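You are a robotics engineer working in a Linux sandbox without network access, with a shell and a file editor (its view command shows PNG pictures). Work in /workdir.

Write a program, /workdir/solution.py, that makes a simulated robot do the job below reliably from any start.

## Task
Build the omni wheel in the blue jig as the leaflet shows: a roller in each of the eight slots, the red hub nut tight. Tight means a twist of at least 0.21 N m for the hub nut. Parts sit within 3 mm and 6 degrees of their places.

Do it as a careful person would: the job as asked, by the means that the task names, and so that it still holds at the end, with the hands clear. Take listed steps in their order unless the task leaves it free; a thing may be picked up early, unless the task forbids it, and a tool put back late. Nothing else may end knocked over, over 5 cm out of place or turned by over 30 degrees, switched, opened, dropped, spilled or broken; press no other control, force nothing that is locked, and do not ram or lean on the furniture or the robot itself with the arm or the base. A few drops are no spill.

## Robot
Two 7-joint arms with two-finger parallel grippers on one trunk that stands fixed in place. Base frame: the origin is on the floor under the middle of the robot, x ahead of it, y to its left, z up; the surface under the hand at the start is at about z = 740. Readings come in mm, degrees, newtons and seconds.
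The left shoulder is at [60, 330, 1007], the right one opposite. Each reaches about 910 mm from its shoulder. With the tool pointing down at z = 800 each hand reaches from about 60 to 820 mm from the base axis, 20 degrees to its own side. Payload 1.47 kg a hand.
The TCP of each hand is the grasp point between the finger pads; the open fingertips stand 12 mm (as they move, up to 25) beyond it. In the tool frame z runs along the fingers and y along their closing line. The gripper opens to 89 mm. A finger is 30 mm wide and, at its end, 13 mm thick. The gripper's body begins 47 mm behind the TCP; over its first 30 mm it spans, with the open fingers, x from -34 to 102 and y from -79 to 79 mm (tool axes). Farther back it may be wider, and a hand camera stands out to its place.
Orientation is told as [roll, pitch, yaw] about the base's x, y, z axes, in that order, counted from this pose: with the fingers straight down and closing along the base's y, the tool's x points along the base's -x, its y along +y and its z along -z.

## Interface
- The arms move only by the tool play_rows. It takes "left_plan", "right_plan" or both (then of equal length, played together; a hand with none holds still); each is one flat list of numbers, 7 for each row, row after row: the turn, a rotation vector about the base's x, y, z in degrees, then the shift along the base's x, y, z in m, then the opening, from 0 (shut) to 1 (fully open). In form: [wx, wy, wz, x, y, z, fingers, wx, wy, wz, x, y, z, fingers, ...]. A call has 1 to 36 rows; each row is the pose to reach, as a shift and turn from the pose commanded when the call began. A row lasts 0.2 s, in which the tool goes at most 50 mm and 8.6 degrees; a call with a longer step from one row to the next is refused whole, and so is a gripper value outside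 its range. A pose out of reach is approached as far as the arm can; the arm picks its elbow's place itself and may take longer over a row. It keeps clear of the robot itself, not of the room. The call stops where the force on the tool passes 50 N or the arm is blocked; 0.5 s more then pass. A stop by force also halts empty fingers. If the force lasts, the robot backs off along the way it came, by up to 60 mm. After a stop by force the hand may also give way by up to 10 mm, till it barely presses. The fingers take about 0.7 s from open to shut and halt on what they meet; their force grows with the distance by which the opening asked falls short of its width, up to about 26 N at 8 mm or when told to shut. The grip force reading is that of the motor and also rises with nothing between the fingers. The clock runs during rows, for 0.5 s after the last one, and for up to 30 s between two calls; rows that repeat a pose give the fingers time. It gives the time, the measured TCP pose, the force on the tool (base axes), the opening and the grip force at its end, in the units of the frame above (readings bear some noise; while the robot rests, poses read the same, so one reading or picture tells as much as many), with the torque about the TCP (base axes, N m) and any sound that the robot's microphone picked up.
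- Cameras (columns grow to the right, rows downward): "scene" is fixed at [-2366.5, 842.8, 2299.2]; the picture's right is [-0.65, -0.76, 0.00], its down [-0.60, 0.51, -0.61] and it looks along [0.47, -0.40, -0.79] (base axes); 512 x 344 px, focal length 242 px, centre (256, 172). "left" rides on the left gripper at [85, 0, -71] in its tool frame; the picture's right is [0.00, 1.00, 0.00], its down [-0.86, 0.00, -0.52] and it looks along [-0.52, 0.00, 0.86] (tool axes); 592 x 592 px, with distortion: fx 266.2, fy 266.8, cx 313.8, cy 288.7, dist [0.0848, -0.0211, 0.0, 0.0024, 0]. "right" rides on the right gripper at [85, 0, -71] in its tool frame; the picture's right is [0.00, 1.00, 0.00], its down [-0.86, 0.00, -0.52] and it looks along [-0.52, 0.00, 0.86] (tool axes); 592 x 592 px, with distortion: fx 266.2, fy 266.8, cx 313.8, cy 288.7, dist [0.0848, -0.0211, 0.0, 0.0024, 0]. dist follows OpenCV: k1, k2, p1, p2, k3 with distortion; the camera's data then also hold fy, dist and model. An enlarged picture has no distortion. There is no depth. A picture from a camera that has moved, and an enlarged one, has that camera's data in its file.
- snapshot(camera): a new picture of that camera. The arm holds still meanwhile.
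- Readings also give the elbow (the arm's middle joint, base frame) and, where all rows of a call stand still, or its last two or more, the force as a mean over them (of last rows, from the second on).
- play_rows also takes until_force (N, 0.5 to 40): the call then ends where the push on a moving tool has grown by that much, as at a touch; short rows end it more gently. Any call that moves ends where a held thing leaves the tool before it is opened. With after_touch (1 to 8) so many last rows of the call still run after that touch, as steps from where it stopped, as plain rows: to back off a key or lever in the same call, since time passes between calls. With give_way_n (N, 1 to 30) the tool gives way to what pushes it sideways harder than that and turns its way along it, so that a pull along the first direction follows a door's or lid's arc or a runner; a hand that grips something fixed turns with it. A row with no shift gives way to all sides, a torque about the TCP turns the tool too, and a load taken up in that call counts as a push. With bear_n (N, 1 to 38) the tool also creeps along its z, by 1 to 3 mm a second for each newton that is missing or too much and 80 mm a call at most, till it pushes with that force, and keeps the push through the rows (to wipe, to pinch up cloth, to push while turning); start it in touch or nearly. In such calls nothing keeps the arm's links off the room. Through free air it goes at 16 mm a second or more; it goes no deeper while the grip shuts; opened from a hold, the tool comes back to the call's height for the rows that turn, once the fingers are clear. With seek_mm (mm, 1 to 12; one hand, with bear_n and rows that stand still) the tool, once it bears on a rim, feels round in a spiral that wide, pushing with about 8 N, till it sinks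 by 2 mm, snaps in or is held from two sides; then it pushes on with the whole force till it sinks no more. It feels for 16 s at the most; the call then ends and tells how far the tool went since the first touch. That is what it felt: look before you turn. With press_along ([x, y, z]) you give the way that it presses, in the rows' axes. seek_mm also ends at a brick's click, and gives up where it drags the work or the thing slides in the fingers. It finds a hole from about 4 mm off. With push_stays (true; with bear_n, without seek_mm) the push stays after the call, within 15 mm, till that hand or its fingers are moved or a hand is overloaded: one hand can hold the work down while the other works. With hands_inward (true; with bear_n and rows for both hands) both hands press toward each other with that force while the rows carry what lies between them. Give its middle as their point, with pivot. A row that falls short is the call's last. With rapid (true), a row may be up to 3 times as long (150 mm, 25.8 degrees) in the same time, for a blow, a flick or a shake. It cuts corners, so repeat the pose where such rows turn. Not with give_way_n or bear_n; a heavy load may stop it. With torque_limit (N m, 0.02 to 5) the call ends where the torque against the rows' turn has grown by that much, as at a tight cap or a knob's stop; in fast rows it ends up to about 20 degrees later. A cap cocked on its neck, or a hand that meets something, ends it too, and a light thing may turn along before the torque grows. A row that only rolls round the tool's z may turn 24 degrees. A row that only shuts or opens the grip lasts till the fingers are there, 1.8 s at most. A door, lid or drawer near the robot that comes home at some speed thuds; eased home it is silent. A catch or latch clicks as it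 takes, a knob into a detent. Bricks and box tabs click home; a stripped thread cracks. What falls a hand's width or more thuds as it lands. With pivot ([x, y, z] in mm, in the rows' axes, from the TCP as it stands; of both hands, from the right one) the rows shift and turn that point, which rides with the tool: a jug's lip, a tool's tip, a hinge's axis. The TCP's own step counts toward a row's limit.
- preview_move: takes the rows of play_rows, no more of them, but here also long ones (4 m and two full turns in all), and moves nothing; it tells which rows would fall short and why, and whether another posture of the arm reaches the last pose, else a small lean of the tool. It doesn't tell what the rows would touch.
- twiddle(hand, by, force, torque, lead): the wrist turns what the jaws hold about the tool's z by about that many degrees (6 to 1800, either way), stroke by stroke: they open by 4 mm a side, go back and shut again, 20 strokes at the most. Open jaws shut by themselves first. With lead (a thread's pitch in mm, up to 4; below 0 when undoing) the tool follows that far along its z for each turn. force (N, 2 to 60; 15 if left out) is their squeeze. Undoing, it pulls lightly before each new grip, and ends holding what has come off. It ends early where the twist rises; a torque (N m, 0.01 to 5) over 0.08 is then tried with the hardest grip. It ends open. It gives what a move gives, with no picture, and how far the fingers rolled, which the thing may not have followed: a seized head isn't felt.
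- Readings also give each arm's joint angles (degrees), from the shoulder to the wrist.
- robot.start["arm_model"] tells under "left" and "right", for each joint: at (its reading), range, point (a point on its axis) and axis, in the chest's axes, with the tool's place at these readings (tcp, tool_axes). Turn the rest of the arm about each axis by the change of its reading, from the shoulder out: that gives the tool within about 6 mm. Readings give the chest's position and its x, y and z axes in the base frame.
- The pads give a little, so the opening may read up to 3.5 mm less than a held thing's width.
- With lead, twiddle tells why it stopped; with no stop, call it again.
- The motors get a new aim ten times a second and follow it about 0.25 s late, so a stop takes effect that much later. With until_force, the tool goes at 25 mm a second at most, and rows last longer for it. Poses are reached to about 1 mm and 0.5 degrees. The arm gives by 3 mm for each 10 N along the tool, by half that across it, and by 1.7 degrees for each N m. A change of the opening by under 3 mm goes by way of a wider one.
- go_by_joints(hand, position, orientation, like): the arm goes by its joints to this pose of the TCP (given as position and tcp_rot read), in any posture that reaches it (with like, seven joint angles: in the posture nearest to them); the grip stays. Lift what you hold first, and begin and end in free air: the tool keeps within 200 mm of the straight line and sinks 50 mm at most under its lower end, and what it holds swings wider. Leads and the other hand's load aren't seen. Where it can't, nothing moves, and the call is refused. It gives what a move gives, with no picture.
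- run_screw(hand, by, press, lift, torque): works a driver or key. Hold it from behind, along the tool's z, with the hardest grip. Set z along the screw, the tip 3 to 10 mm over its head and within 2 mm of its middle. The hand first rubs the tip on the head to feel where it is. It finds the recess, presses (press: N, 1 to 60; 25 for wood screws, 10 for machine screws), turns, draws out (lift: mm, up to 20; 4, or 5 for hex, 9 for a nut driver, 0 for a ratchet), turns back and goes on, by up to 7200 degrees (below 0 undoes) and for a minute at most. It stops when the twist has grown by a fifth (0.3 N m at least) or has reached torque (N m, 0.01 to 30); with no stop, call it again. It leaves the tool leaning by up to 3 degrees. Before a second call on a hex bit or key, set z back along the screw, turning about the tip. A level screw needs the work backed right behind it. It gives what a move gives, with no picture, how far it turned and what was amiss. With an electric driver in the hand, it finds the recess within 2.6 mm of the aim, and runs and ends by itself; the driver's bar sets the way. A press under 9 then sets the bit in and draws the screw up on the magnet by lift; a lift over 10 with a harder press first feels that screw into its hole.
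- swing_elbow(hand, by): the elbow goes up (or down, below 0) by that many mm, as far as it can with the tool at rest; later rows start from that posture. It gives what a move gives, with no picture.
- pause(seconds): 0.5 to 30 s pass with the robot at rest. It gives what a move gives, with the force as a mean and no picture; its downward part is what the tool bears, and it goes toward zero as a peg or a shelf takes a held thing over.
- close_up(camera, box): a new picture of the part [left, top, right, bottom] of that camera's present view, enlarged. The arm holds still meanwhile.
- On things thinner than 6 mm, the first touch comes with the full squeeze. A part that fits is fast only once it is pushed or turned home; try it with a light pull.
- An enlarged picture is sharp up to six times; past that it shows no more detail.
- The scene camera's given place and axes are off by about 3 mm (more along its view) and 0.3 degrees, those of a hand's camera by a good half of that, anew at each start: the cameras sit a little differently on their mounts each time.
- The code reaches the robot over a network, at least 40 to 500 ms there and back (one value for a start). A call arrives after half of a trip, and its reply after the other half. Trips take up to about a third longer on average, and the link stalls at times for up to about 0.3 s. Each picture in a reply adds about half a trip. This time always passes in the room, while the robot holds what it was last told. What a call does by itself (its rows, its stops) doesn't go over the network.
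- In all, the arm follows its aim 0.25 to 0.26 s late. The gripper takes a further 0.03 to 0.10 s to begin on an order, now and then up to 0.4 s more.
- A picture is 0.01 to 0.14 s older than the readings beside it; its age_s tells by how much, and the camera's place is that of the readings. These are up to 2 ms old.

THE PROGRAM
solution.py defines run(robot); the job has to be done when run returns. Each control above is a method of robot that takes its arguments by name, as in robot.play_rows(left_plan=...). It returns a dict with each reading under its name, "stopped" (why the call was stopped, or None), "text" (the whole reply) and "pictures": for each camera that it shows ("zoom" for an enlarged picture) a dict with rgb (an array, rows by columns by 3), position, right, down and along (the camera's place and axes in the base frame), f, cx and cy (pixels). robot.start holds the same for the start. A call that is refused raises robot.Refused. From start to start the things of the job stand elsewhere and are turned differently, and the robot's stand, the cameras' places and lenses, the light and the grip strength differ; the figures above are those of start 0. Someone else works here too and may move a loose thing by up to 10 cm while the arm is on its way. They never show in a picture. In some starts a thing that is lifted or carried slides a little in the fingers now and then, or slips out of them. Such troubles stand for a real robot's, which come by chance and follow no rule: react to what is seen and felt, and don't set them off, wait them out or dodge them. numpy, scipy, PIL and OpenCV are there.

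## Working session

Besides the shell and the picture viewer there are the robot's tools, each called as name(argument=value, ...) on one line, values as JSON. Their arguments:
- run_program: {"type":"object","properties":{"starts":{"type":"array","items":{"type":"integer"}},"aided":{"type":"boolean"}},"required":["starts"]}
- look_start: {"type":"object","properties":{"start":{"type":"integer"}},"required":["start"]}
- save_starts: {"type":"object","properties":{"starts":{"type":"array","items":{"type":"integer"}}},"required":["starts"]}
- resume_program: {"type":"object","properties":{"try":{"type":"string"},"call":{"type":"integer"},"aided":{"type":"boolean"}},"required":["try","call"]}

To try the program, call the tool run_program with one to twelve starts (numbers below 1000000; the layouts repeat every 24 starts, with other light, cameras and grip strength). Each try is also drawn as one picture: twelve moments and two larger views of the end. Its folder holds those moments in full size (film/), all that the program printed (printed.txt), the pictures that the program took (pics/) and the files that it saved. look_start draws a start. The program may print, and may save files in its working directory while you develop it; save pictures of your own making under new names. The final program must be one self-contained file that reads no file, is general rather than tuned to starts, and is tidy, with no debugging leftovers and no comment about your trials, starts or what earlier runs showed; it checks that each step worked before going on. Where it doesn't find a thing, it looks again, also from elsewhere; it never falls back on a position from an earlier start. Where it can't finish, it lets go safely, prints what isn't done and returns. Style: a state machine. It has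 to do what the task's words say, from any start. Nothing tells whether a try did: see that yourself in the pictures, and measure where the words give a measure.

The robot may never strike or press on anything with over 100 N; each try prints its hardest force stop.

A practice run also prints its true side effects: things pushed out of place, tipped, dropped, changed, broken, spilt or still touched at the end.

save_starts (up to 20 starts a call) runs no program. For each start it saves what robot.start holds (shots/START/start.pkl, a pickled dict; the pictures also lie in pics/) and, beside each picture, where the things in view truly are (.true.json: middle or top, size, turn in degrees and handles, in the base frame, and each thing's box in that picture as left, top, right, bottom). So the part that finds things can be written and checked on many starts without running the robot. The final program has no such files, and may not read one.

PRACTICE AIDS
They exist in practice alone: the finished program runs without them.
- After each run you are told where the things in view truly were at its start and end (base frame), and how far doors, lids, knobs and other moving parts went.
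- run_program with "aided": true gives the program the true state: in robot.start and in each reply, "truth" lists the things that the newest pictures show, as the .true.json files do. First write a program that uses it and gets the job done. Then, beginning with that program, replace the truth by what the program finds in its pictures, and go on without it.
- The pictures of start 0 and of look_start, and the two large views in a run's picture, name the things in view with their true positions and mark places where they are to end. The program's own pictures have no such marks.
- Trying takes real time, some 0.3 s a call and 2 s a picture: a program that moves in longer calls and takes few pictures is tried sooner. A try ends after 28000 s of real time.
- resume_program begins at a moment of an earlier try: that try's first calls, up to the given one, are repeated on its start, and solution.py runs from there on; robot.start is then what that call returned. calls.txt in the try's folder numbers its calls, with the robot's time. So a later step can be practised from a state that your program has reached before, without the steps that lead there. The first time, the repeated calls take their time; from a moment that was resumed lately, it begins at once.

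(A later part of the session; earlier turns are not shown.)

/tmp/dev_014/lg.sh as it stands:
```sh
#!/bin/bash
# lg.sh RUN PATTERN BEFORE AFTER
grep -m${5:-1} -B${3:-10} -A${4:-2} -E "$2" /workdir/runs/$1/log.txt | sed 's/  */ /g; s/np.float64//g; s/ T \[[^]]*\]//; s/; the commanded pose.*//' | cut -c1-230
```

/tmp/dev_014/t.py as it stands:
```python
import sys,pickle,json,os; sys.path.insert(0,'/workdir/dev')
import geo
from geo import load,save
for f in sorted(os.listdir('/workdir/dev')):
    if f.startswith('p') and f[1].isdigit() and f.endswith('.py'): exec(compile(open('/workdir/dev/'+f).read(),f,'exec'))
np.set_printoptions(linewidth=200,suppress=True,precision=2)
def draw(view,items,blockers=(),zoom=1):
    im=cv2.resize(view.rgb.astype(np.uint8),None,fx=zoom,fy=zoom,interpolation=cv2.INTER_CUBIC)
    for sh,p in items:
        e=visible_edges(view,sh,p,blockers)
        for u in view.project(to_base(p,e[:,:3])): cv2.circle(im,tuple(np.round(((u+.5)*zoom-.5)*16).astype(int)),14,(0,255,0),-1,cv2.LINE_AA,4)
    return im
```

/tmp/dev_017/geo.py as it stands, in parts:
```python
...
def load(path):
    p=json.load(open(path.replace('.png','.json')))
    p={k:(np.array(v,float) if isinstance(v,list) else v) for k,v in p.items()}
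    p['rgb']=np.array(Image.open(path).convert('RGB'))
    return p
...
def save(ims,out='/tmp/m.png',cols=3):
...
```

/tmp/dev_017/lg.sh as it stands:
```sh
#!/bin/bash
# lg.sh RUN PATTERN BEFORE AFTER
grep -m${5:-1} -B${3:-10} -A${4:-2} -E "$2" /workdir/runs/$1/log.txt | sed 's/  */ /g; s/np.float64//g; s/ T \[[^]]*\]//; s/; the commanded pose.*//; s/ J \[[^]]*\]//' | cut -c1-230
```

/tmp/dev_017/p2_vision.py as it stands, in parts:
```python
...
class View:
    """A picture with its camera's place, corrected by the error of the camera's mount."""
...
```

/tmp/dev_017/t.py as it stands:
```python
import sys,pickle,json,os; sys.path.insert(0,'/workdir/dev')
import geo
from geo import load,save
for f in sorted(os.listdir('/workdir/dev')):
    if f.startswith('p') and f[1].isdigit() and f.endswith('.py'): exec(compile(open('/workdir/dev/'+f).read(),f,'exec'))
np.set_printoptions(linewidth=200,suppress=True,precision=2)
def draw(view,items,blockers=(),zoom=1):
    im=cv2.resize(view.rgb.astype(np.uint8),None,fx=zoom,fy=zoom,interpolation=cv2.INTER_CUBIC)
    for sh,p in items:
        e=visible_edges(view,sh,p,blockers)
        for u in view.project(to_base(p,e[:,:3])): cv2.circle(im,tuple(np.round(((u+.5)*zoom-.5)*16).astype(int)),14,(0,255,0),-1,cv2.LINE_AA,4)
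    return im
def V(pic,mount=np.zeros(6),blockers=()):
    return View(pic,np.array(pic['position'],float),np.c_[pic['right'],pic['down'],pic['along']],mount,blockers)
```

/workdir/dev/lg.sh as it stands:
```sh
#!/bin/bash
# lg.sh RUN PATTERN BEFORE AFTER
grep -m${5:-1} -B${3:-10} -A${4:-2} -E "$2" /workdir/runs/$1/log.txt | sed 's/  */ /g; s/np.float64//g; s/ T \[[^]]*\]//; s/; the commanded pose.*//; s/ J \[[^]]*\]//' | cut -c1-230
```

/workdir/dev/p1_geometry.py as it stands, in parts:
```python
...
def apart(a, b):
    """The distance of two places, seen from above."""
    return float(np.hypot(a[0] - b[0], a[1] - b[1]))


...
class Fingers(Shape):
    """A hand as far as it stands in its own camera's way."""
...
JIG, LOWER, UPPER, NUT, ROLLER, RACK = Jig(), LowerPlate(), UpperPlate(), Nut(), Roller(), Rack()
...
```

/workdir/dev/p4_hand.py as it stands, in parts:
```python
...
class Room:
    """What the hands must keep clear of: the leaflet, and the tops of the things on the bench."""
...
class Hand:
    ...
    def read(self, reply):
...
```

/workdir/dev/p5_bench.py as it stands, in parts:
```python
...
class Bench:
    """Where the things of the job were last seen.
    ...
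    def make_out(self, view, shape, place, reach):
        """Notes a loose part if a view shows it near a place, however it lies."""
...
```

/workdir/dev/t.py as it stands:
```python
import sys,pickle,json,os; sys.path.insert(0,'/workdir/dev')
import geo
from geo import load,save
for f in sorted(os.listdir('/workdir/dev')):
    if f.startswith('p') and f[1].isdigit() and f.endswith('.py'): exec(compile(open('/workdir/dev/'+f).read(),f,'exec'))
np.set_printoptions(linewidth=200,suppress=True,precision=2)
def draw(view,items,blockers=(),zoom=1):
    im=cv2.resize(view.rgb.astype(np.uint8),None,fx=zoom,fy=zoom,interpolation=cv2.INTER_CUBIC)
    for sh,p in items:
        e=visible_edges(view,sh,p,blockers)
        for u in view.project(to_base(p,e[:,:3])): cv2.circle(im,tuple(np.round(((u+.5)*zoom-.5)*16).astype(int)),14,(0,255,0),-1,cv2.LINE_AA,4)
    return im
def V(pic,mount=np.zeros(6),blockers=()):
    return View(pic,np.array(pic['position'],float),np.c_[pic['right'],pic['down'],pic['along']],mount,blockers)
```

run_program(starts=[0,7,12,13], aided=true)

```text
start 0: the program ran to its end; ended at 1955 s after 658 calls; force stops 0; side effects: none; picture: runs/018_start0/film.png
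truly, at the start (base frame, mm): lower spoke plate middle [581.0, -4.0, 766.0], turned -58.0 degrees; upper spoke plate middle [581.0, 156.0, 748.0], turned 59.0 degrees; wheel roller middle [538.0, -123.0, 761.0], turned 7.0 degrees; wheel roller middle [544.0, -167.0, 761.0], turned 7.0 degrees; wheel roller middle [549.0, -211.0, 761.0], turned 7.0 degrees; wheel roller middle [555.0, -254.0, 761.0], turned 7.0 degrees; wheel roller middle [666.0, -126.0, 761.0], turned 13.0 degrees; wheel roller middle [676.0, -169.0, 761.0], turned 13.0 degrees; wheel roller middle [686.0, -212.0, 761.0], turned 13.0 degrees; wheel roller middle [696.0, -255.0, 761.0], turned 13.0 degrees; hub nut middle [717.0, 331.0, 746.0], turned -79.0 degrees; roller rack middle [546.0, -189.0, 751.0], turned -83.0 degrees; roller rack middle [681.0, -191.0, 751.0], turned -77.0 degrees; leaflet middle [968.0, -79.0, 873.0], turned -70.0 degrees
truly, at the end (base frame, mm): lower spoke plate middle [680.0, 49.0, 789.0], turned -90.0 degrees; upper spoke plate middle [680.0, 49.0, 794.0], turned 90.0 degrees; wheel roller middle [651.0, 19.0, 783.0], turned -45.0 degrees; wheel roller middle [650.0, 78.0, 783.0], turned 45.0 degrees; wheel roller middle [709.0, 79.0, 783.0], turned -45.0 degrees; wheel roller middle [710.0, 20.0, 783.0], turned 45.0 degrees; wheel roller middle [681.0, 7.0, 783.0], turned 0.0 degrees; wheel roller middle [638.0, 49.0, 783.0], turned 90.0 degrees; wheel roller middle [680.0, 92.0, 783.0], turned 0.0 degrees; wheel roller middle [722.0, 50.0, 783.0], turned 90.0 degrees; hub nut middle [707.0, 281.0, 746.0], turned -83.0 degrees
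SET_LOWER: dropped
SET_LOWER: dropped
SET_LOWER: dropped
SET_ROLLER: dropped
TIDY: the roller lies where the fingers cannot take it
TAKE_ROLLER: the roller is not where it was
SET_ROLLER: dropped
SET_ROLLER: dropped
SET_UPPER: dropped
SET_UPPER: dropped
START_NUT: dropped
Not done: the hub nut, tightening the nut

start 7: the program ran to its end; ended at 1105 s after 386 calls; force stops 0; side effects: none; picture: runs/018_start7/film.png
truly, at the start (base frame, mm): lower spoke plate middle [590.0, -54.0, 766.0], turned -44.0 degrees; upper spoke plate middle [593.0, 113.0, 748.0], turned -143.0 degrees; wheel roller middle [551.0, -260.0, 761.0], turned 4.0 degrees; wheel roller middle [554.0, -304.0, 761.0], turned 4.0 degrees; wheel roller middle [558.0, -348.0, 761.0], turned 4.0 degrees; wheel roller middle [561.0, -392.0, 761.0], turned 4.0 degrees; wheel roller middle [801.0, -192.0, 761.0], turned -24.0 degrees; wheel roller middle [783.0, -233.0, 761.0], turned -24.0 degrees; wheel roller middle [765.0, -273.0, 761.0], turned -24.0 degrees; wheel roller middle [748.0, -313.0, 761.0], turned -24.0 degrees; hub nut middle [722.0, 192.0, 746.0], turned -75.0 degrees; roller rack middle [556.0, -326.0, 751.0], turned -86.0 degrees
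truly, at the end (base frame, mm): lower spoke plate middle [680.0, -101.0, 789.0], turned -90.0 degrees; upper spoke plate middle [593.0, 113.0, 748.0], turned -143.0 degrees; wheel roller middle [661.0, -76.0, 791.0], turned -22.0 degrees; wheel roller middle [558.0, -348.0, 761.0], turned 4.0 degrees; wheel roller middle [561.0, -392.0, 761.0], turned 4.0 degrees; wheel roller middle [801.0, -192.0, 761.0], turned -24.0 degrees; wheel roller middle [783.0, -233.0, 761.0], turned -24.0 degrees; wheel roller middle [765.0, -273.0, 761.0], turned -24.0 degrees; hub nut middle [722.0, 192.0, 746.0], turned -75.0 degrees; ball dish middle [770.0, 820.0, 749.0], turned -90.0 degrees; roller rack middle [556.0, -326.0, 751.0], turned -86.0 degrees
SET_LOWER: dropped
SET_LOWER: dropped
SET_LOWER: dropped
SET_ROLLER: dropped
SET_ROLLER: dropped
TIDY: the roller lies where the fingers cannot take it
TIDY: the roller is not where it was
TIDY: the roller is not where it was
TIDY: the roller lies where the fingers cannot take it
TIDY: the roller lies where the fingers cannot take it
TAKE_ROLLER: the roller is not where it was
Not done: 8 of the rollers, the upper plate, the hub nut, tightening the nut

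start 12: the program ran to its end; ended at 1853 s after 581 calls; force stops 0; side effects: none; picture: runs/018_start12/film.png
truly, at the start (base frame, mm): lower spoke plate middle [583.0, 310.0, 766.0], turned 20.0 degrees; upper spoke plate middle [562.0, 106.0, 748.0], turned -92.0 degrees; wheel roller middle [541.0, -61.0, 761.0], turned 27.0 degrees; wheel roller middle [561.0, -101.0, 761.0], turned 27.0 degrees; wheel roller middle [580.0, -140.0, 761.0], turned 27.0 degrees; wheel roller middle [600.0, -179.0, 761.0], turned 27.0 degrees; wheel roller middle [770.0, -193.0, 761.0], turned -15.0 degrees; wheel roller middle [758.0, -235.0, 761.0], turned -15.0 degrees; wheel roller middle [747.0, -277.0, 761.0], turned -15.0 degrees; wheel roller middle [735.0, -320.0, 761.0], turned -15.0 degrees
truly, at the end (base frame, mm): lower spoke plate middle [680.0, 0.0, 789.0], turned -179.0 degrees; upper spoke plate middle [618.0, 113.0, 748.0], turned -107.0 degrees; wheel roller middle [680.0, 41.0, 783.0], turned -179.0 degrees; wheel roller middle [649.0, 28.0, 783.0], turned 46.0 degrees; wheel roller middle [638.0, -1.0, 783.0], turned 91.0 degrees; wheel roller middle [651.0, -31.0, 783.0], turned -44.0 degrees; ball dish middle [770.0, 920.0, 749.0], turned -90.0 degrees
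SET_LOWER: dropped
SET_LOWER: dropped
SET_LOWER: dropped
SET_ROLLER: dropped
TIDY: the roller is not where it was
SET_ROLLER: dropped
TIDY: the fingers did not close on the roller
TIDY: the roller is not where it was
SET_ROLLER: dropped
SET_UPPER: dropped
SET_UPPER: dropped
Not done: the upper plate, the hub nut, tightening the nut

start 13: the program ran to its end; ended at 945 s after 359 calls; force stops 0; side effects: none; picture: runs/018_start13/film.png
truly, at the start (base frame, mm): lower spoke plate middle [617.0, 91.0, 766.0], turned 170.0 degrees; upper spoke plate middle [583.0, 272.0, 748.0], turned -145.0 degrees; wheel roller middle [614.0, -221.0, 761.0], turned -8.0 degrees; wheel roller middle [608.0, -265.0, 761.0], turned -8.0 degrees; wheel roller middle [601.0, -309.0, 761.0], turned -8.0 degrees; wheel roller middle [595.0, -352.0, 761.0], turned -8.0 degrees; wheel roller middle [700.0, -175.0, 761.0], turned 0.0 degrees; wheel roller middle [700.0, -219.0, 761.0], turned 0.0 degrees; wheel roller middle [700.0, -263.0, 761.0], turned 0.0 degrees; wheel roller middle [700.0, -307.0, 761.0], turned 0.0 degrees; hub nut middle [743.0, 263.0, 746.0], turned -150.0 degrees; roller rack middle [604.0, -287.0, 751.0], turned -98.0 degrees; roller rack middle [700.0, -241.0, 751.0], turned -90.0 degrees
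truly, at the end (base frame, mm): lower spoke plate middle [680.0, -51.0, 789.0], turned 90.0 degrees; upper spoke plate middle [583.0, 272.0, 748.0], turned -145.0 degrees; wheel roller middle [680.0, -9.0, 783.0], turned 1.0 degrees; wheel roller middle [705.0, -216.0, 761.0], turned 3.0 degrees; wheel roller middle [707.0, -260.0, 761.0], turned 3.0 degrees; wheel roller middle [709.0, -304.0, 761.0], turned 3.0 degrees; hub nut middle [743.0, 263.0, 746.0], turned -150.0 degrees; ball dish middle [770.0, 870.0, 749.0], turned -90.0 degrees
SET_LOWER: dropped
SET_LOWER: dropped
SET_LOWER: dropped
SET_ROLLER: dropped
TIDY: the fingers did not close on the roller
SET_ROLLER: dropped
TIDY: the roller lies where the fingers cannot take it
TIDY: the roller lies where the fingers cannot take it
TIDY: the roller lies where the fingers cannot take it
TIDY: the roller lies where the fingers cannot take it
TIDY: the roller lies where the fingers cannot take it
Not done: 7 of the rollers, the upper plate, the hub nut, tightening the nut
```

```bash
cd /workdir; cat > dev/ev.sh <<'E'
#!/bin/bash
# ev.sh RUN [from] [count]
grep -E "^(DROP|make_out|     truth|tidy|put down|TROUBLE [^d]|pick (roller|hub))" /workdir/runs/$1/log.txt | sed -E 's/np.float64//g; s/array\(//g; s/\]\)/]/g; s/ +/ /g; s/([0-9]\.[0-9])[0-9]([ ,\]])/\1\2/g; s/\[ /[/g; s/, / /g; s/(make_out[^(]*\([^)]*\)).*/\1/' | tail -n +${2:-1} | head -${3:-60} | cut -c1-170
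E
chmod +x dev/ev.sh; for s in 0 7; do echo "== $s"; dev/ev.sh 018_start$s 1 70; done
```

```text
== 0
DROP lower plate 16 21 [674.78 46.75 797.69 0. -0. -83.61]
make_out lower plate [680.07 49.8 ] [([666.89 43.48 775.16 -0.11 -0.46 15.99] 0.75)
 truth [667.0 44.0 800.0] -164.0 0 [774.0 826.0]
tidy lower plate [666.89 43.48 775.16 -0.11 -0.46 15.99] ('left' [666.47 43.46 826.45 -0.25 0.4  150. ])
put down [564.2 48.05 740.33 -0.28 0.27 16.04]
make_out lower plate [564.2 48.05] [([564.4  48.1  741.23 -0.63 -0.54 16.22] 0.71)
 truth [564.0 48.0 766.0] -164.0 0 [740.0 792.0]
DROP lower plate 2 9 [596.04 48.93 797.14 -0.12 -0.06 11.52]
DROP lower plate 11 15 [677.23 49.6 797.69 0. -0. 87.97]
make_out lower plate [680.58 49.42] [([677.23 49.69 770.25 0.49 22.3  1.4 ] 0.81)
 truth [687.0 50.0 794.0] -89.0 22 [750.0 837.0]
tidy lower plate [677.23 49.69 770.25 0.49 22.3 1.4 ] ('left' [696.58 50.  821.43 3.83 -3.99 170.48])
put down [696.74 167.71 740.8 -0.3 -0.16 -4.23]
make_out lower plate [696.74 167.71] [([696.62 167.5  741.19 -0.92 -0.56 40.74] 0.75)
 truth [696.0 168.0 766.0] -94.0 0 [740.0 792.0]
make_out roller [496. 644.] [([510.99 659.2  806.09 -1.72 -8.13 87.15] 0.39)
make_out roller [670. 32.] []
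make_out roller [588. 152.] [([588.55 153.  805.98 37.45 -1.57 -112.64] 0.33)
make_out roller [486. 612.] [([492.82 615.49 824.07 6.62 1.35 90.14] 0.33)
make_out roller [488. 672.] [([508.25 684.42 841.67 -10.46 11.47 -182.29] 0.51)
make_out roller [696.74 167.71] [([673.68 162.33 827.34 16.26 5.87 77.21] 0.0)
make_out roller [680.04 49.62] []
make_out roller [698. 46.] []
make_out roller [890. -540.] [([858.48 -547.81 788.5  23.75 -13.41 -95.59] 0.39)
make_out roller [844. -540.] [([870.77 -550.1  763.82 8.27 6.26 -179.03] 0.52)
make_out roller [670. -134.] [([665.68 -126.41 760.91 0.21 -5.14 103.28] 0.93)
 truth [666.0 -126.0 761.0] 13.0 11 [745.0 777.0]
 truth [676.0 -169.0 761.0] 13.0 11 [745.0 777.0]
DROP roller 2 10 [669.59 -92.48 810.85 -0.05 -0.05 -80.15]
make_out roller [672. -178.] [([675.75 -169.06 759.4  -0.76 0.39 -76.5 ] 0.91)
 truth [676.0 -169.0 761.0] 13.0 11 [745.0 777.0]
 truth [686.0 -212.0 761.0] 13.0 11 [745.0 777.0]
tidy roller [675.75 -169.06 759.4 0.76 0. 103.51] None
TROUBLE the roller lies where the fingers cannot take it
make_out roller [486. -200.] [([511.31 -193.5  841.04 -6.8  3.04 96.85] 0.65)
TROUBLE the roller is not where it was
make_out roller [544. -542.] [([568.2  -551.37 778.59 5.3  9.82 -184.52] 0.37)
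make_out roller [572. -540.] [([597.88 -551.17 772.43 5.81 8.64 178.34] 0.48)
make_out roller [600. -542.] [([624.64 -549.29 794.35 -3.4  -8.94 0.22] 0.48)
make_out roller [528. -144.] [([533.51 -125.46 814.76 6.55 -0.81 134.22] 0.44)
 truth [538.0 -123.0 761.0] 7.0 11 [745.0 777.0]
 truth [544.0 -167.0 761.0] 7.0 11 [745.0 777.0]
make_out roller [511.16 -194.92] [([537.68 -186.27 794.18 -10.76 -1.74 115.53] 0.46)
 truth [544.0 -167.0 761.0] 7.0 11 [745.0 777.0]
 truth [549.0 -211.0 761.0] 7.0 11 [745.0 777.0]
make_out roller [680.04 49.62] []
make_out roller [844. -538.] [([863.76 -550.82 769.79 -5.71 6.36 -0.54] 0.5)
make_out roller [872. -536.] [([856.69 -542.18 805.71 26.32 -7.85 -93.48] 0.43)
make_out roller [580. 150.] [([586.66 144.82 834.53 63.81 1.05 -148.74] 0.29)
make_out roller [664. -126.] [([660.42 -116.13 769.27 31.63 -0.18 -86.47] 0.91)
 truth [661.0 -116.0 770.0] 3.0 38 [749.0 791.0]
 truth [676.0 -169.0 761.0] 13.0 11 [745.0 777.0]
tidy roller [660.42 -116.13 769.27 31.62 0. -86.36] ('right' [660.42 -116.13 789.86 0.  0.  183.64])
pick roller [660.42 -116.13 769.27 31.62 0. -86.36] [661.4 -116.12 770.9 32.37 0.56 -87.22] 0.76
put down [636.16 -59.91 754.16 0.02 0.54 74.38]
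make_out roller [636.16 -59.91] [([638.51 -57.75 752.07 -0.35 3.07 74.7 ] 0.86)
 truth [638.0 -58.0 754.0] 165.0 34 [734.0 773.0]
DROP roller 4 8 [676.95 2.02 810.85 -0. -0.01 -90.92]
make_out roller [640. -80.] [([640.04 -80.44 749.21 56.86 -6.61 49.57] 0.85)
 truth [640.0 -80.0 750.0] -30.0 85 [732.0 767.0]
tidy roller [640.04 -80.43 749.25 56.25 0. 59.55] ('right' [643.42 -83.86 771.19 0.  -36.  494.55])
pick roller [640.04 -80.43 749.25 56.25 0. 59.55] [640.69 -80.93 750.41 58.54 -1.11 60.29] 0.71
put down [599.9 -59.7 754.24 0.15 12.96 115.03]
make_out roller [599.9 -59.7] [([598.88 -58.1  752.44 0.4  -2.4  114.93] 0.86)
 truth [599.0 -58.0 754.0] 25.0 101 [737.0 770.0]
DROP roller 3 9 [641.57 -23.85 810.85 -0.03 0.03 -78.03]
make_out roller [656. -26.] [([656.03 -27.2  749.14 57.53 11.13 -154.63] 0.88)
 truth [656.0 -27.0 750.0] 98.0 57 [732.0 768.0]
tidy roller [656.02 -27.22 749.02 55.89 0. -171.54] ('left' [656.48 -23.27 770.96 0.  18.  83.46])
pick roller [656.02 -27.22 749.02 55.89 0. -171.54] [655.9 -27.62 751.28 53.86 0.24 -171.71] 0.72
== 7
DROP lower plate 5 17 [619.87 -69.76 797.02 -0.01 0.02 31.23]
DROP lower plate 9 20 [641.02 -95.23 797.09 0.06 -0.06 -35.38]
make_out lower plate [652.9 -96.7] [([635.9  -98.55 752.54 -0.  -20.49 8.8 ] 0.75)
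 truth [627.0 -100.0 777.0] -81.0 21 [735.0 819.0]
tidy lower plate [635.9 -98.55 752.54 -0. -20.49 8.8 ] ('right' [618.16 -101.29 800.59 7.7  19.04 -148.71])
put down [564.21 -95.75 740.02 0.19 -0.17 8.88]
make_out lower plate [564.21 -95.75] [([563.98 -95.62 740.58 0.2  -0.53 8.92] 0.69)
 truth [564.0 -96.0 766.0] -81.0 0 [740.0 792.0]
DROP lower plate 2 9 [595.77 -97.02 797.21 0.1 0.19 6.46]
DROP roller 8 14 [662.3 -87.37 836.85 0. 0.02 -89.33]
make_out roller [660. -122.] [([661.75 -118.37 794.01 49.06 -11.79 124.45] 0.84)
 truth [662.0 -118.0 795.0] 47.0 60 [774.0 816.0]
tidy roller [661.74 -118.37 793.95 47.72 0. 137.71] ('right' [663.91 -115.99 814.29 0.  -9.  -132.29])
pick roller [661.74 -118.37 793.95 47.72 0. 137.71] [661.66 -118.75 794.4 47.76 0.16 137.57] 0.88
put down [576.29 -119.9 753.47 0.07 -0.23 105.61]
make_out roller [576.29 -119.9 ] [([575.67 -117.66 752.41 0.15 2.52 105.5 ] 0.86)
 truth [576.0 -118.0 754.0] 15.0 34 [734.0 773.0]
DROP roller 5 10 [662.31 -68.92 810.85 -0.01 -0. -87.31]
make_out roller [676. -104.] [([666.  -78.06 817.14 115.8  -2.45 56.73] 0.53)
 truth [661.0 -76.0 791.0] -22.0 90 [780.0 801.0]
make_out roller [670. -76.] [([665.37 -72.42 818.43 86.84 -4.11 172.34] 0.47)
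 truth [661.0 -76.0 791.0] -22.0 90 [780.0 801.0]
make_out roller [714. -92.] [([722.58 -83.61 768.22 2.37 4.08 111.88] 0.71)
 truth [661.0 -76.0 791.0] -22.0 90 [780.0 801.0]
tidy roller [722.58 -83.61 768.22 2.37 0. 111.71] None
TROUBLE the roller lies where the fingers cannot take it
make_out roller [658. -70.] [([662.23 -71.58 817.3  93.66 3.51 20.97] 0.48)
 truth [661.0 -76.0 791.0] -22.0 90 [780.0 801.0]
make_out roller [676. -144.] [([674.26 -141.23 753.92 -3.38 5.65 -90.61] 0.43)
make_out roller [674. -102.] [([665.88 -77.88 819.86 91.07 -21.89 112.59] 0.5)
 truth [661.0 -76.0 791.0] -22.0 90 [780.0 801.0]
make_out roller [486. -102.] [([455.78 -89.49 829.54 29.16 8.03 50.47] 0.65)
tidy roller [455.78 -89.49 829.54 28.85 0. 46.01] ('left' [455.78 -89.49 850.12 0.  0.  136.01])
pick roller [455.78 -89.49 829.54 28.85 0. 46.01] [455.09 -90.88 829.31 28.57 -0.36 46.66] 0.06
TROUBLE the roller is not where it was
make_out roller [616. -144.] [([628.41 -115.04 766.  3.26 -11.98 89.43] 0.47)
make_out roller [606. -116.] [([627.59 -103.23 746.75 -1.34 -8.09 92.97] 0.47)
make_out roller [606. -86.] [([627.57 -107.91 768.66 0.45 -10.55 -90.04] 0.47)
 truth [661.0 -76.0 791.0] -22.0 90 [780.0 801.0]
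make_out roller [455.6 -89.1] [([440.57 -78.37 821.96 17.74 -5.09 87.78] 0.56)
tidy roller [440.57 -78.37 821.96 17.67 0. 89.4 ] ('right' [440.57 -78.37 842.54 0.  0.  179.4 ])
pick roller [440.57 -78.37 821.96 17.67 0. 89.4 ] [440.4 -77.77 822.11 15.78 0.72 86.98] 0.08
TROUBLE the roller is not where it was
make_out roller [616. -144.] [([628.56 -114.92 769.34 3.28 -10.8  89.43] 0.51)
make_out roller [606. -116.] [([627.69 -102.29 755.58 -0.77 6.46 88.5 ] 0.39)
tidy roller [627.76 -104.56 763.91 2.33 0. -89.62] None
TROUBLE the roller lies where the fingers cannot take it
make_out roller [658. -94.] [([662.94 -76.25 817.61 93.93 -6.01 51.47] 0.5)
 truth [661.0 -76.0 791.0] -22.0 90 [780.0 801.0]
make_out roller [628. -118.] [([628.81 -110.44 769.19 -4.65 11.44 -90.79] 0.46)
 truth [661.0 -76.0 791.0] -22.0 90 [780.0 801.0]
tidy roller [628.54 -110.88 764.93 4.27 0. 90.22] None
TROUBLE the roller lies where the fingers cannot take it
make_out roller [548. -236.] [([554.25 -244.03 787.33 -9.19 -7.2  -58.64] 0.45)
make_out roller [638. -114.] [([659.55 -138.63 756.03 8.51 7.62 -119.56] 0.53)
 truth [661.0 -76.0 791.0] -22.0 90 [780.0 801.0]
make_out roller [584.24 -169.85] [([619.44 -149.57 819.05 15.15 19.75 -134.33] 0.69)
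TROUBLE the roller is not where it was
```

```bash
cd /workdir && dev/ev.sh 018_start0 71 30; echo == 12; dev/ev.sh 018_start12 1 200 | grep -vE "\] 0\.[0-4][0-9]*\)$|\[\]$" | uniq | head -75
```

```text
put down [624.19 -59.64 754.57 -0.03 11.94 83.5 ]
make_out roller [624.19 -59.64] [([625.92 -51.77 752.48 0.28 -3.47 84.2 ] 0.86)
 truth [626.0 -52.0 754.0] -6.0 56 [734.0 773.0]
DROP upper plate 5 11 [646.97 84.61 822. -0. -0. 34.73]
make_out upper plate [675.97 53.56] [([679.9  47.39 786.66 -13.31 22.88 1. ] 0.26)
make_out upper plate [608.84 144.27] [([610.6  141.82 746.5  -6.16 -1.24 13.46] 0.71)
 truth [610.0 143.0 753.0] 58.0 6 [738.0 769.0]
tidy upper plate [610.6 141.83 746.5 -6.16 -1.24 13.45] ('left' [609.09 145.11 779.36 2.68 5.68 140.13])
put down [611.17 168.25 740.39 -0.21 0.13 38.38]
make_out upper plate [611.17 168.25] [([610.56 168.1  738.75 1.11 0.73 39.17] 0.73)
 truth [611.0 168.0 748.0] 84.0 0 [740.0 756.0]
DROP upper plate 6 10 [676.29 55.63 824.55 -0. 0. 44.91]
make_out upper plate [679.81 48.7 ] [([678.87 47.74 786.83 9.23 27.  5.99] 0.19)
make_out upper plate [639.84 150.69] [([644.45 145.8  746.08 -5.5  2.26 20.78] 0.62)
 truth [644.0 146.0 753.0] 66.0 6 [738.0 768.0]
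tidy upper plate [644.41 145.82 745.94 -5.45 2.33 20.8 ] ('left' [644.54 149.23 778.81 5.64 1.8  160.09])
put down [648.39 167.77 740.31 0.1 -0.05 26.07]
make_out upper plate [648.39 167.77] [([647.7  167.94 739.18 1.16 0.48 26.2 ] 0.68)
 truth [648.0 168.0 748.0] 71.0 0 [740.0 756.0]
pick hub nut [718.97 331.72 740. -0. 0. 10.56] [717.22 331.12 740.25 -0. 0. 10.7 ] 0.93
DROP hub nut 3 15 [709.31 271.3 797.02 -0.01 0.06 5.27]
== 12
DROP lower plate 10 16 [663.65 51.99 797.01 -0.01 0. 3.14]
DROP lower plate 7 17 [678.37 46.23 797.05 0.05 -0.02 46.25]
DROP lower plate 5 15 [685.5 56.58 797.06 0.06 -0.03 43.3 ]
DROP roller 3 10 [590.27 -19.19 810.85 0.12 0.12 -55.51]
make_out roller [842. 246.] [([859.25 249.95 842.77 68.74 -14.66 66.85] 0.54)
 truth [596.0 -18.0 750.0] -146.0 123 [732.0 768.0]
make_out roller [632.2 14.2] [([603.67 -8.55 784.89 60.8  8.99 -19.54] 0.57)
 truth [596.0 -18.0 750.0] -146.0 123 [732.0 768.0]
tidy roller [603.1 -8.71 783.66 58.19 0. -50.28] ('left' [598.21 -12.78 803.24 0.  18.  219.72])
pick roller [603.1 -8.71 783.66 58.19 0. -50.28] [602.13 -9.77 779.86 59.02 -2.1 -51.43] 0.4
TROUBLE the roller is not where it was
make_out roller [594. -20.] [([595.72 -17.8  750.54 55.79 3.5  -51.56] 0.81)
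 truth [596.0 -18.0 750.0] -146.0 123 [732.0 768.0]
tidy roller [595.72 -17.8 750.54 55.63 0. -56.7 ] ('right' [589.66 -21.78 770.73 0.  36.  213.3 ])
pick roller [595.72 -17.8 750.54 55.63 0. -56.7 ] [595.45 -17.86 749.72 55.6 0.11 -56.8 ] 0.84
put down [575.46 12.06 754.1 -0.04 -0. -75.3 ]
make_out roller [575.46 12.06] [([575.16 11.8  752.73 -0.48 0.41 -75.17] 0.88)
 truth [575.0 12.0 754.0] -165.0 169 [737.0 770.0]
DROP roller 5 9 [674.67 39.89 810.85 0. -0. 90.23]
make_out roller [676. 36.] [([678.15 29.69 817.3  82.09 4.75 -31.98] 0.52)
 truth [677.0 32.0 791.0] 86.0 90 [780.0 801.0]
make_out roller [678. 8.] [([678.88 24.68 817.89 118.25 15.42 -1.06] 0.61)
 truth [677.0 32.0 791.0] 86.0 90 [780.0 801.0]
tidy roller [678.88 24.68 817.89 58.12 0. -154.74] ('left' [676.17 30.44 837.47 0.  18.  115.26])
pick roller [678.88 24.68 817.89 58.12 0. -154.74] [678.47 26.26 812.31 57.44 -1.37 -154.12] 0.49
TROUBLE the fingers did not close on the roller
make_out roller [676. 34.] [([678.78 28.96 818.6  93.66 -5.93 -169.47] 0.5)
 truth [677.0 32.0 791.0] 86.0 90 [780.0 801.0]
make_out roller [648. 32.] [([672.93 29.42 819.81 84.1  -22.98 69.91] 0.5)
 truth [677.0 32.0 791.0] 86.0 90 [780.0 801.0]
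make_out roller [854. 270.] [([865.19 260.76 844.15 46.55 -0.61 74.5 ] 0.51)
tidy roller [857.83 262.82 866.72 55.07 0. 109.35] ('left' [846.89 278.82 878.08 0.  36.  124.35])
pick roller [857.83 262.82 866.72 55.07 0. 109.35] [858.73 261.66 864.16 48.91 4.89 106.06] 0.2
TROUBLE the roller is not where it was
make_out roller [646. 4.] [([676.89 31.53 792.57 90.7  -1.9  -54.62] 0.91)
 truth [677.0 32.0 791.0] 86.0 90 [780.0 801.0]
tidy roller [676.87 31.66 791.47 88.76 0. 12.96] ('left' [676.63 25.01 814.29 0.  -9.  447.96])
pick roller [676.87 31.66 791.47 88.76 0. 12.96] [677. 31.54 791.7 89.15 -0.44 12.96] 0.82
put down [671.63 108.83 753.16 33.32 12.74 68.22]
make_out roller [671.63 108.83] [([681.5  109.31 749.25 57.65 -11.96 -24.94] 0.89)
 truth [682.0 109.0 750.0] 84.0 85 [732.0 768.0]
tidy roller [681.5 109.31 749.25 55.74 0. -6.82] ('left' [680.69 102.53 770.25 0.  18.  263.18])
pick roller [681.5 109.31 749.25 55.74 0. -6.82] [681.29 109.58 750.04 55.12 0.21 -6.96] 0.71
put down [671.96 109.67 753.75 0.13 0.05 104.54]
make_out roller [671.96 109.67] [([672.64 110.61 752.01 0.32 -4.07 -75.82] 0.88)
 truth [673.0 110.0 754.0] -165.0 79 [737.0 770.0]
DROP roller 4 8 [679.61 46.71 810.85 0. 0.01 90.46]
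make_out roller [666. 104.] [([667.8  107.24 749.38 55.51 3.08 -15.27] 0.87)
 truth [668.0 107.0 750.0] 72.0 123 [732.0 768.0]
tidy roller [667.8 107.23 749.43 55.36 0. -19.69] ('left' [665.65 101.24 769.  0.  -18.  70.31])
pick roller [667.8 107.23 749.43 55.36 0. -19.69] [668.32 107.45 749.47 56.37 -0.32 -19.47] 0.93
put down [659.99 109.2 753.63 0.06 0.21 74.6 ]
make_out roller [659.99 109.2 ] [([659.58 108.54 752.59 0.47 0.23 74.66] 0.9)
 truth [660.0 109.0 754.0] 165.0 169 [737.0 770.0]
DROP upper plate 6 11 [662.26 15.69 823.01 -0. -0. 1.2 ]
make_out upper plate [612.84 86.26] [([613.15 85.67 746.22 -6.93 0.26 7.85] 0.73)
 truth [613.0 86.0 754.0] -127.0 7 [737.0 771.0]
tidy upper plate [613.15 85.67 746.22 -6.93 0.26 7.85] ('left' [612.75 89.64 779.03 3.91 5.72 130.2 ])
put down [612.11 120.16 740.14 0.02 -0.33 27.85]
make_out upper plate [612.11 120.16] [([610.91 119.67 740.2  0.1  0.37 28.07] 0.76)
 truth [612.0 120.0 748.0] -107.0 0 [740.0 756.0]
DROP upper plate 2 10 [626.43 93.69 804.03 0. 0.03 21.66]
```

```bash
cd /workdir && echo == 13; dev/ev.sh 018_start13 1 200 | grep -vE "\] 0\.[0-4][0-9]*\)$|\[\]$" | uniq | head -36; nproc; ls runs/018_*/s0*.pkl | wc -l
```

```text
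== 13
DROP lower plate 10 24 [647.22 23.86 797.04 -0. 0.04 104.45]
DROP lower plate 13 18 [677.56 -44.97 797.7 -0.02 0.01 -83.45]
make_out lower plate [679.54 -50.09] [([675.24 -39.15 774.25 0.16 -0.39 12.61] 0.79)
 truth [675.0 -39.0 800.0] 148.0 0 [774.0 826.0]
tidy lower plate [675.24 -39.15 774.25 0.16 -0.39 12.61] ('right' [674.93 -39.36 825.54 -0.04 0.42 -150. ])
put down [564.26 -36.68 740.27 0.72 0.14 12.71]
make_out lower plate [564.26 -36.68] [([564.66 -37.1  740.62 0.15 -1.  13.32] 0.74)
 truth [564.0 -37.0 766.0] 148.0 0 [740.0 792.0]
DROP lower plate 5 9 [672.6 -49.42 797.7 -0. -0. 0.86]
DROP roller 6 12 [683.81 -36.83 835.85 0.01 -0. -89.97]
make_out roller [686. -132.] [([682.88 -136.37 748.79 56.14 -0.29 121.3 ] 0.89)
 truth [683.0 -136.0 750.0] -149.0 57 [731.0 768.0]
tidy roller [682.88 -136.37 748.79 56.14 0. 121.73] ('right' [682.57 -126.23 770.3  0.  18.  91.73])
pick roller [682.88 -136.37 748.79 56.14 0. 121.73] [683.05 -136.25 749.88 55.31 0.49 121.4 ] 0.85
TROUBLE the fingers did not close on the roller
make_out roller [684. -138.] [([683.06 -136.29 751.2  54.32 0.36 96.65] 0.85)
 truth [683.0 -136.0 750.0] -174.0 62 [730.0 769.0]
tidy roller [683.06 -136.29 751.2 54.32 0. 96.15] ('right' [686.52 -139.07 774.56 0.  -18.  141.15])
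pick roller [683.06 -136.29 751.2 54.32 0. 96.15] [683.48 -136.25 750.18 55.34 0.02 96.15] 0.76
put down [588.79 -144.18 754.26 -0.12 42.49 -103.57]
make_out roller [588.79 -144.18] [([588.48 -144.19 752.75 -0.25 -4.61 76.57] 0.88)
 truth [588.0 -144.0 754.0] -13.0 79 [737.0 770.0]
DROP roller 8 12 [680.27 -8.77 816.8 0. -0. -90.05]
make_out roller [680. -10.] [([679.93 -3.47 787.7  0.61 -5.25 88.78] 0.94)
 truth [680.0 -4.0 788.0] -1.0 11 [772.0 804.0]
 truth [680.0 -9.0 783.0] 1.0 11 [767.0 800.0]
make_out roller [704. -278.] [([706.72 -259.83 759.3  0.16 -5.3  92.55] 0.98)
 truth [707.0 -260.0 761.0] 3.0 11 [745.0 777.0]
 truth [709.0 -304.0 761.0] 3.0 11 [745.0 777.0]
tidy roller [706.72 -259.83 759.3 0.15 0. 92.57] None
TROUBLE the roller lies where the fingers cannot take it
make_out roller [708. -294.] [([708.36 -303.91 759.09 0.99 3.19 92.52] 0.97)
 truth [707.0 -260.0 761.0] 3.0 11 [745.0 777.0]
 truth [709.0 -304.0 761.0] 3.0 11 [745.0 777.0]
tidy roller [708.36 -303.91 759.09 0.99 0. 92.47] None
TROUBLE the roller lies where the fingers cannot take it
2
103
```

```bash
cd /workdir && cat >> dev/t.py <<'E'
SH={s.name:s for s in (JIG,LOWER,UPPER,NUT,ROLLER,RACK)}
def unstash(f):
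    d,name,place,reach,things,truth=pickle.load(open(f,'rb'))[:6]
    v=View.__new__(View); v.__dict__.update(d); v.rgb=v.rgb.astype(np.float32)
    v.blockers=[(Fingers(s) if not isinstance(s,str) else SH[s],p) for s,p in d['blockers']]
    b=Bench(Room()); b.things=lambda:[(SH[s],p) for s,p in things]
    return v,SH[name],place,reach,b,truth[0] if truth else []
def dbg(*a): pass
def keep(*a): pass
def stash(*a): pass
E
cat > /tmp/a.py <<'E'
exec(open('/workdir/dev/t.py').read())
import glob
ims=[]
for f in sorted(glob.glob('/workdir/runs/018_start*/s0*.pkl')):
    v,sh,place,reach,b,T=unstash(f)
    if sh is not ROLLER: continue
    T=[t for t in T if t['name']=='wheel roller' and apart(t['centre'],place)<30 and t['centre'][2] in (791,788,770,795)]
    if T and len(ims)<8 and (len(ims)<2 or 'start7' not in f or len(ims)>5):
        print(f,T[0]['centre']); ims.append(cv2.resize(v.rgb.astype(np.uint8),(400,400),interpolation=cv2.INTER_AREA))
save([np.vstack(ims[i:i+2]) for i in range(0,len(ims)-1,2)])
E
python /tmp/a.py; grep -E "^scan.*rack|STATE SURVEY" runs/018_start0/log.txt | sed 's/  */ /g' | sed -n '14,30p'
```

```text
/workdir/runs/018_start0/s0312.pkl [661.0, -116.0, 770.0]
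/workdir/runs/018_start12/s0253.pkl [677.0, 32.0, 791.0]
/workdir/runs/018_start12/s0256.pkl [677.0, 32.0, 791.0]
/workdir/runs/018_start12/s0283.pkl [677.0, 32.0, 791.0]
/workdir/runs/018_start12/s0289.pkl [677.0, 32.0, 791.0]
/workdir/runs/018_start12/s0292.pkl [677.0, 32.0, 791.0]
/workdir/runs/018_start12/s0298.pkl [677.0, 32.0, 791.0]
/workdir/runs/018_start13/s0245.pkl [680.0, -4.0, 788.0]
STATE SURVEY 209
scan left rack [ 673.18 -167.66] [ 676.94 -176.43 739.25 0. -0. -76.96] [0.52]
scan right rack [ 546.53 -190.19] [ 546.93 -188.98 740.3 0. -0. -82.72] [0.75]
STATE SURVEY 231
scan left rack [ 675.19 -183.74] [ 679.38 -193.08 739.18 0. -0. -77.23] [0.74]
scan right rack [ 546.54 -190.18] [ 547.09 -189.03 740.01 0. -0. -82.65] [0.74]
STATE SURVEY 256
scan left rack [ 673.18 -167.66] [ 677.75 -179.32 739. 0. -0. -77.04] [0.5]
scan right rack [ 679.23 -192.2 ] [ 681.8 -190.93 740.05 0. -0. -76.72] [0.7]
scan right rack [ 546.53 -190.19] [ 546.81 -189.28 740.1 0. -0. -82.72] [0.74]
STATE SURVEY 337
scan left rack [ 673.18 -167.66] [ 677.09 -176.11 738.95 0. 0. -76.88] [0.54]
scan right rack [ 546.54 -190.19] [ 546.97 -189.08 740.07 0. -0. -82.71] [0.74]
STATE SURVEY 380
scan left rack [ 675.19 -181.73] [ 679.99 -192.25 738.34 0. -0. -77.1 ] [0.79]
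scan right rack [ 546.53 -190.19] [ 546.77 -188.87 740.08 0. -0. -82.67] [0.74]
STATE SURVEY 533
```

View /tmp/m.png

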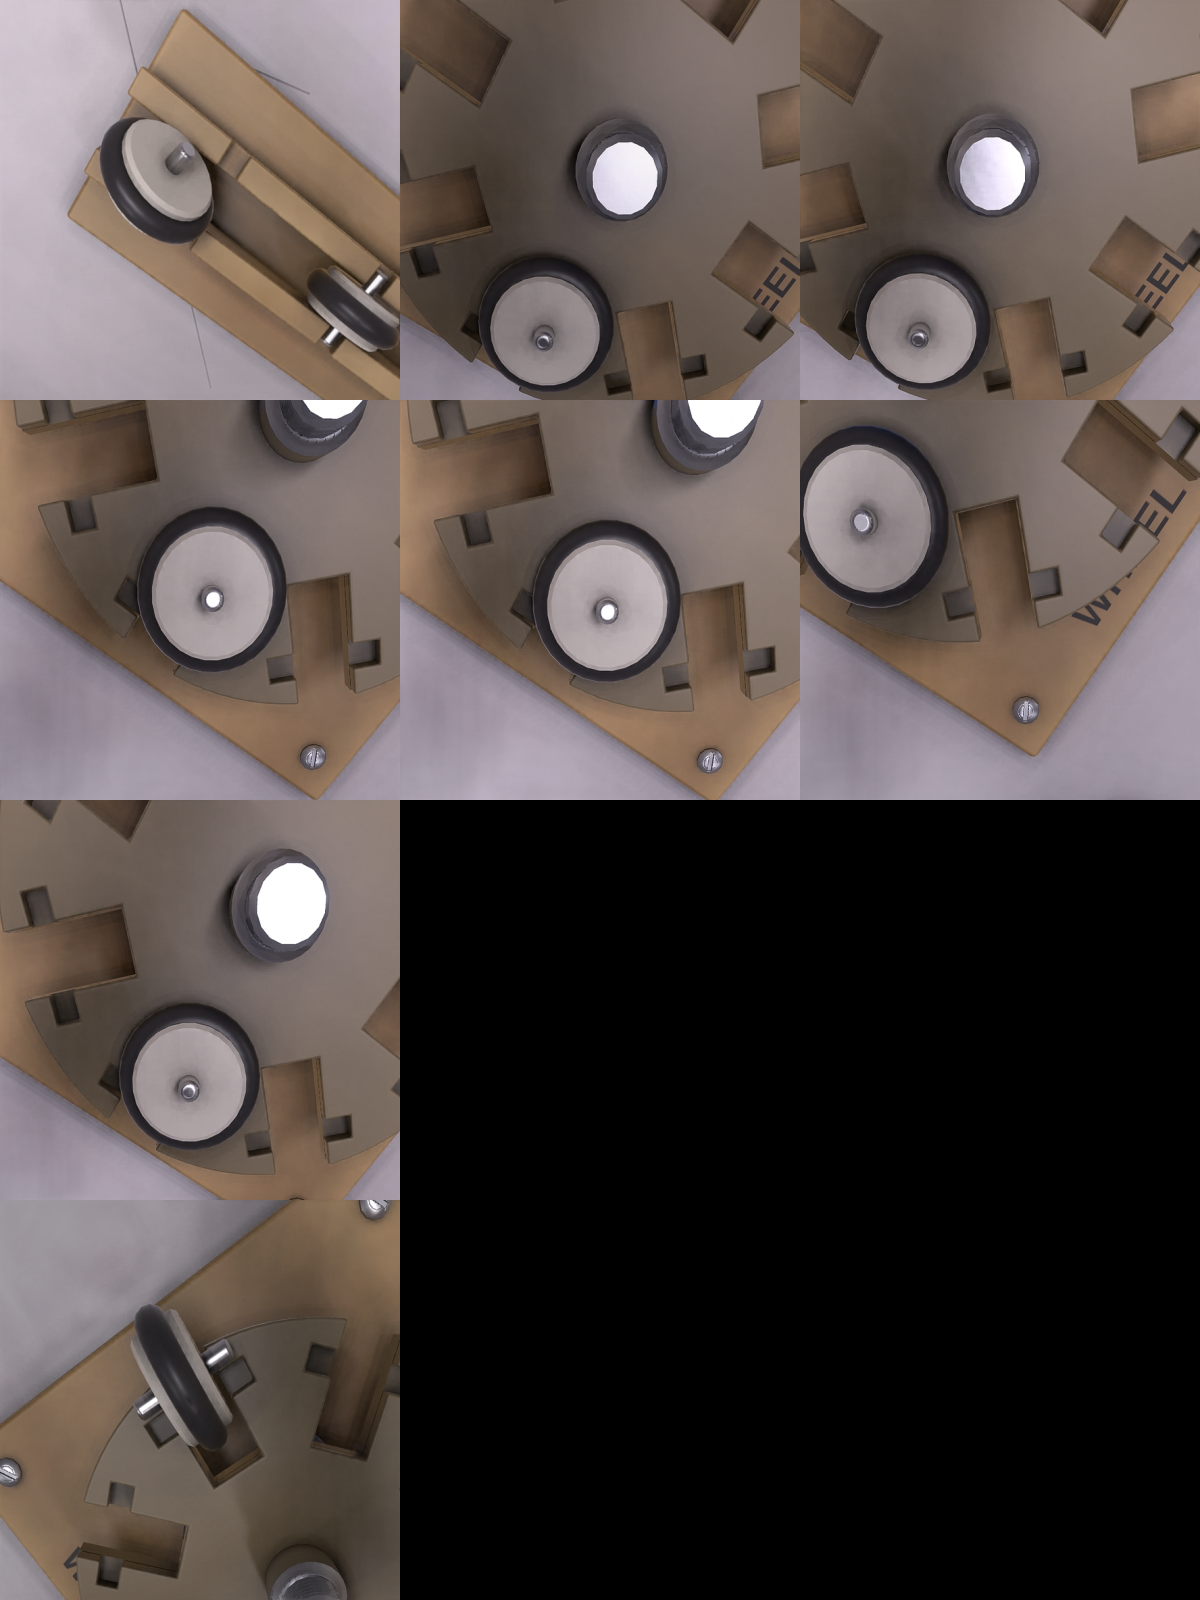

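```bash
cd /workdir && grep -E "^scan.*rack|STATE SURVEY" runs/018_start13/log.txt | sed 's/  */ /g' | sed -n '1,26p'; dev/lg.sh 018_start13 "did not close" 5 0; grep -h "^scan.*rack" runs/01[678]*/log.txt | sed 's/.*\[\([0-9.]*\)\]$/\1/' | sort -n | awk '$1>0.3' | uniq -c | awk '{printf "%s:%s ",$2,$1}'
```

```text
STATE SURVEY 0
scan left rack [673.17 -10.86] [ 671.29 -12.41 740.13 -0. -0. -179.95] [0.14]
scan left rack [636.99 -67.15] [643.86 -78.17 740.67 0. -0. -88.79] [0.12]
scan right rack [ 693.29 -240.46] [ 697.35 -239.86 739.26 0. -0. -90.11] [0.76]
scan right rack [ 598.8 -286.69] [ 601.42 -285.53 739.62 0. -0. -98.24] [0.74]
STATE SURVEY 41
scan left rack [641.01 -20.9 ] [643.42 -18.3 737.82 0. 0. -88.49] [0.11]
scan right rack [ 697.29 -242.45] [ 700.77 -241.44 740.71 0. -0. -89.85] [0.7]
scan right rack [ 602.81 -288.69] [ 604.79 -287.2 741.06 0. -0. -98.02] [0.73]
STATE SURVEY 66
scan right rack [ 697.29 -242.45] [ 700.71 -241.8 740.43 0. -0. -89.86] [0.68]
scan right rack [ 602.8 -288.69] [ 604.69 -287.55 740.86 0. -0. -98.03] [0.75]
STATE SURVEY 110
scan left rack [653.07 -12.86] [ 641.22 -12.52 739.15 -0. 0. -182.17] [0.11]
scan left rack [713.38 -14.87] [707.65 -14.58 741.43 0. -0. -2.85] [0.11]
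scan right rack [ 697.3 -242.46] [ 700.86 -241.39 740.44 0. -0. -89.9 ] [0.69]
scan right rack [ 602.81 -288.7 ] [ 604.92 -287.23 740.64 0. -0. -98.06] [0.7]
STATE SURVEY 153
scan left rack [675.19 -12.86] [ 676.88 -14.83 742.29 0. -0. -181.44] [0.13]
scan right rack [ 697.29 -242.45] [ 700.14 -241.72 739.99 0. -0. -89.5 ] [0.72]
scan right rack [ 602.8 -288.69] [ 604.48 -287.07 740.51 0. -0. -98.07] [0.72]
STATE SURVEY 180
scan right rack [ 697.3 -242.46] [ 700.17 -242.6 740.11 0. -0. -89.61] [0.69]
scan right rack [ 602.81 -288.7 ] [ 604.33 -287.59 740.64 0. -0. -98.1 ] [0.73]
STATE SURVEY 227
scan left rack [ 705.35 -232.01] [ 708.65 -239.7 739.57 0. -0. -87.18] [0.74]
 #173 434.7 r [ 682.6 -126.2 812.3 0. 18. -268.3] err [ 1.3 -1.3 -0.3 -0.2 0. -0.1] F [0.2 0.5 0.5] w 37.6 
pick roller [ 682.88 -136.37 748.79 56.14 0. 121.73] [ 683.05 -136.25 749.88 55.31 0.49 121.4 ] 0.85
 #175 436.5 r [ 682.7 -126.1 799.4 0. 18. -268.3] err [-0. -0.3 0.1 -0.2 0. -0.1] F [-0.6 0.2 -0.7] w 37.6 
 #176 438.9 r [ 682.7 -126.1 771.4 0. 18. -268.3] err [ 0.7 0.8 -0.8 -0.1 0. -0.1] F [0.8 0.9 0.6] w 37.6 {'until_force': 5.0} 
 #177 440.3 r [ 683. -125.8 771. -0. 18. -268.3] err [0.7 1.3 2.8 0.2 0. 0.1] F [-0.1 1.1 2.1] w 19.8 
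TROUBLE the fingers did not close on the roller
0.34:2 0.35:2 0.36:1 0.41:1 0.42:3 0.43:4 0.44:4 0.45:4 0.46:2 0.47:1 0.48:1 0.5:1 0.51:4 0.52:3 0.53:5 0.54:3 0.55:1 0.56:1 0.57:1 0.61:2 0.63:1 0.64:5 0.65:6 0.66:5 0.67:1 0.68:5 0.69:3 0.7:5 0.71:3 0.72:5 0.73:11 0.74:14 0.75:9 0.76:5 0.77:4 0.78:1 0.79:5 0.8:5 0.81:1 0.82:3 0.85:1 0.86:1 
```

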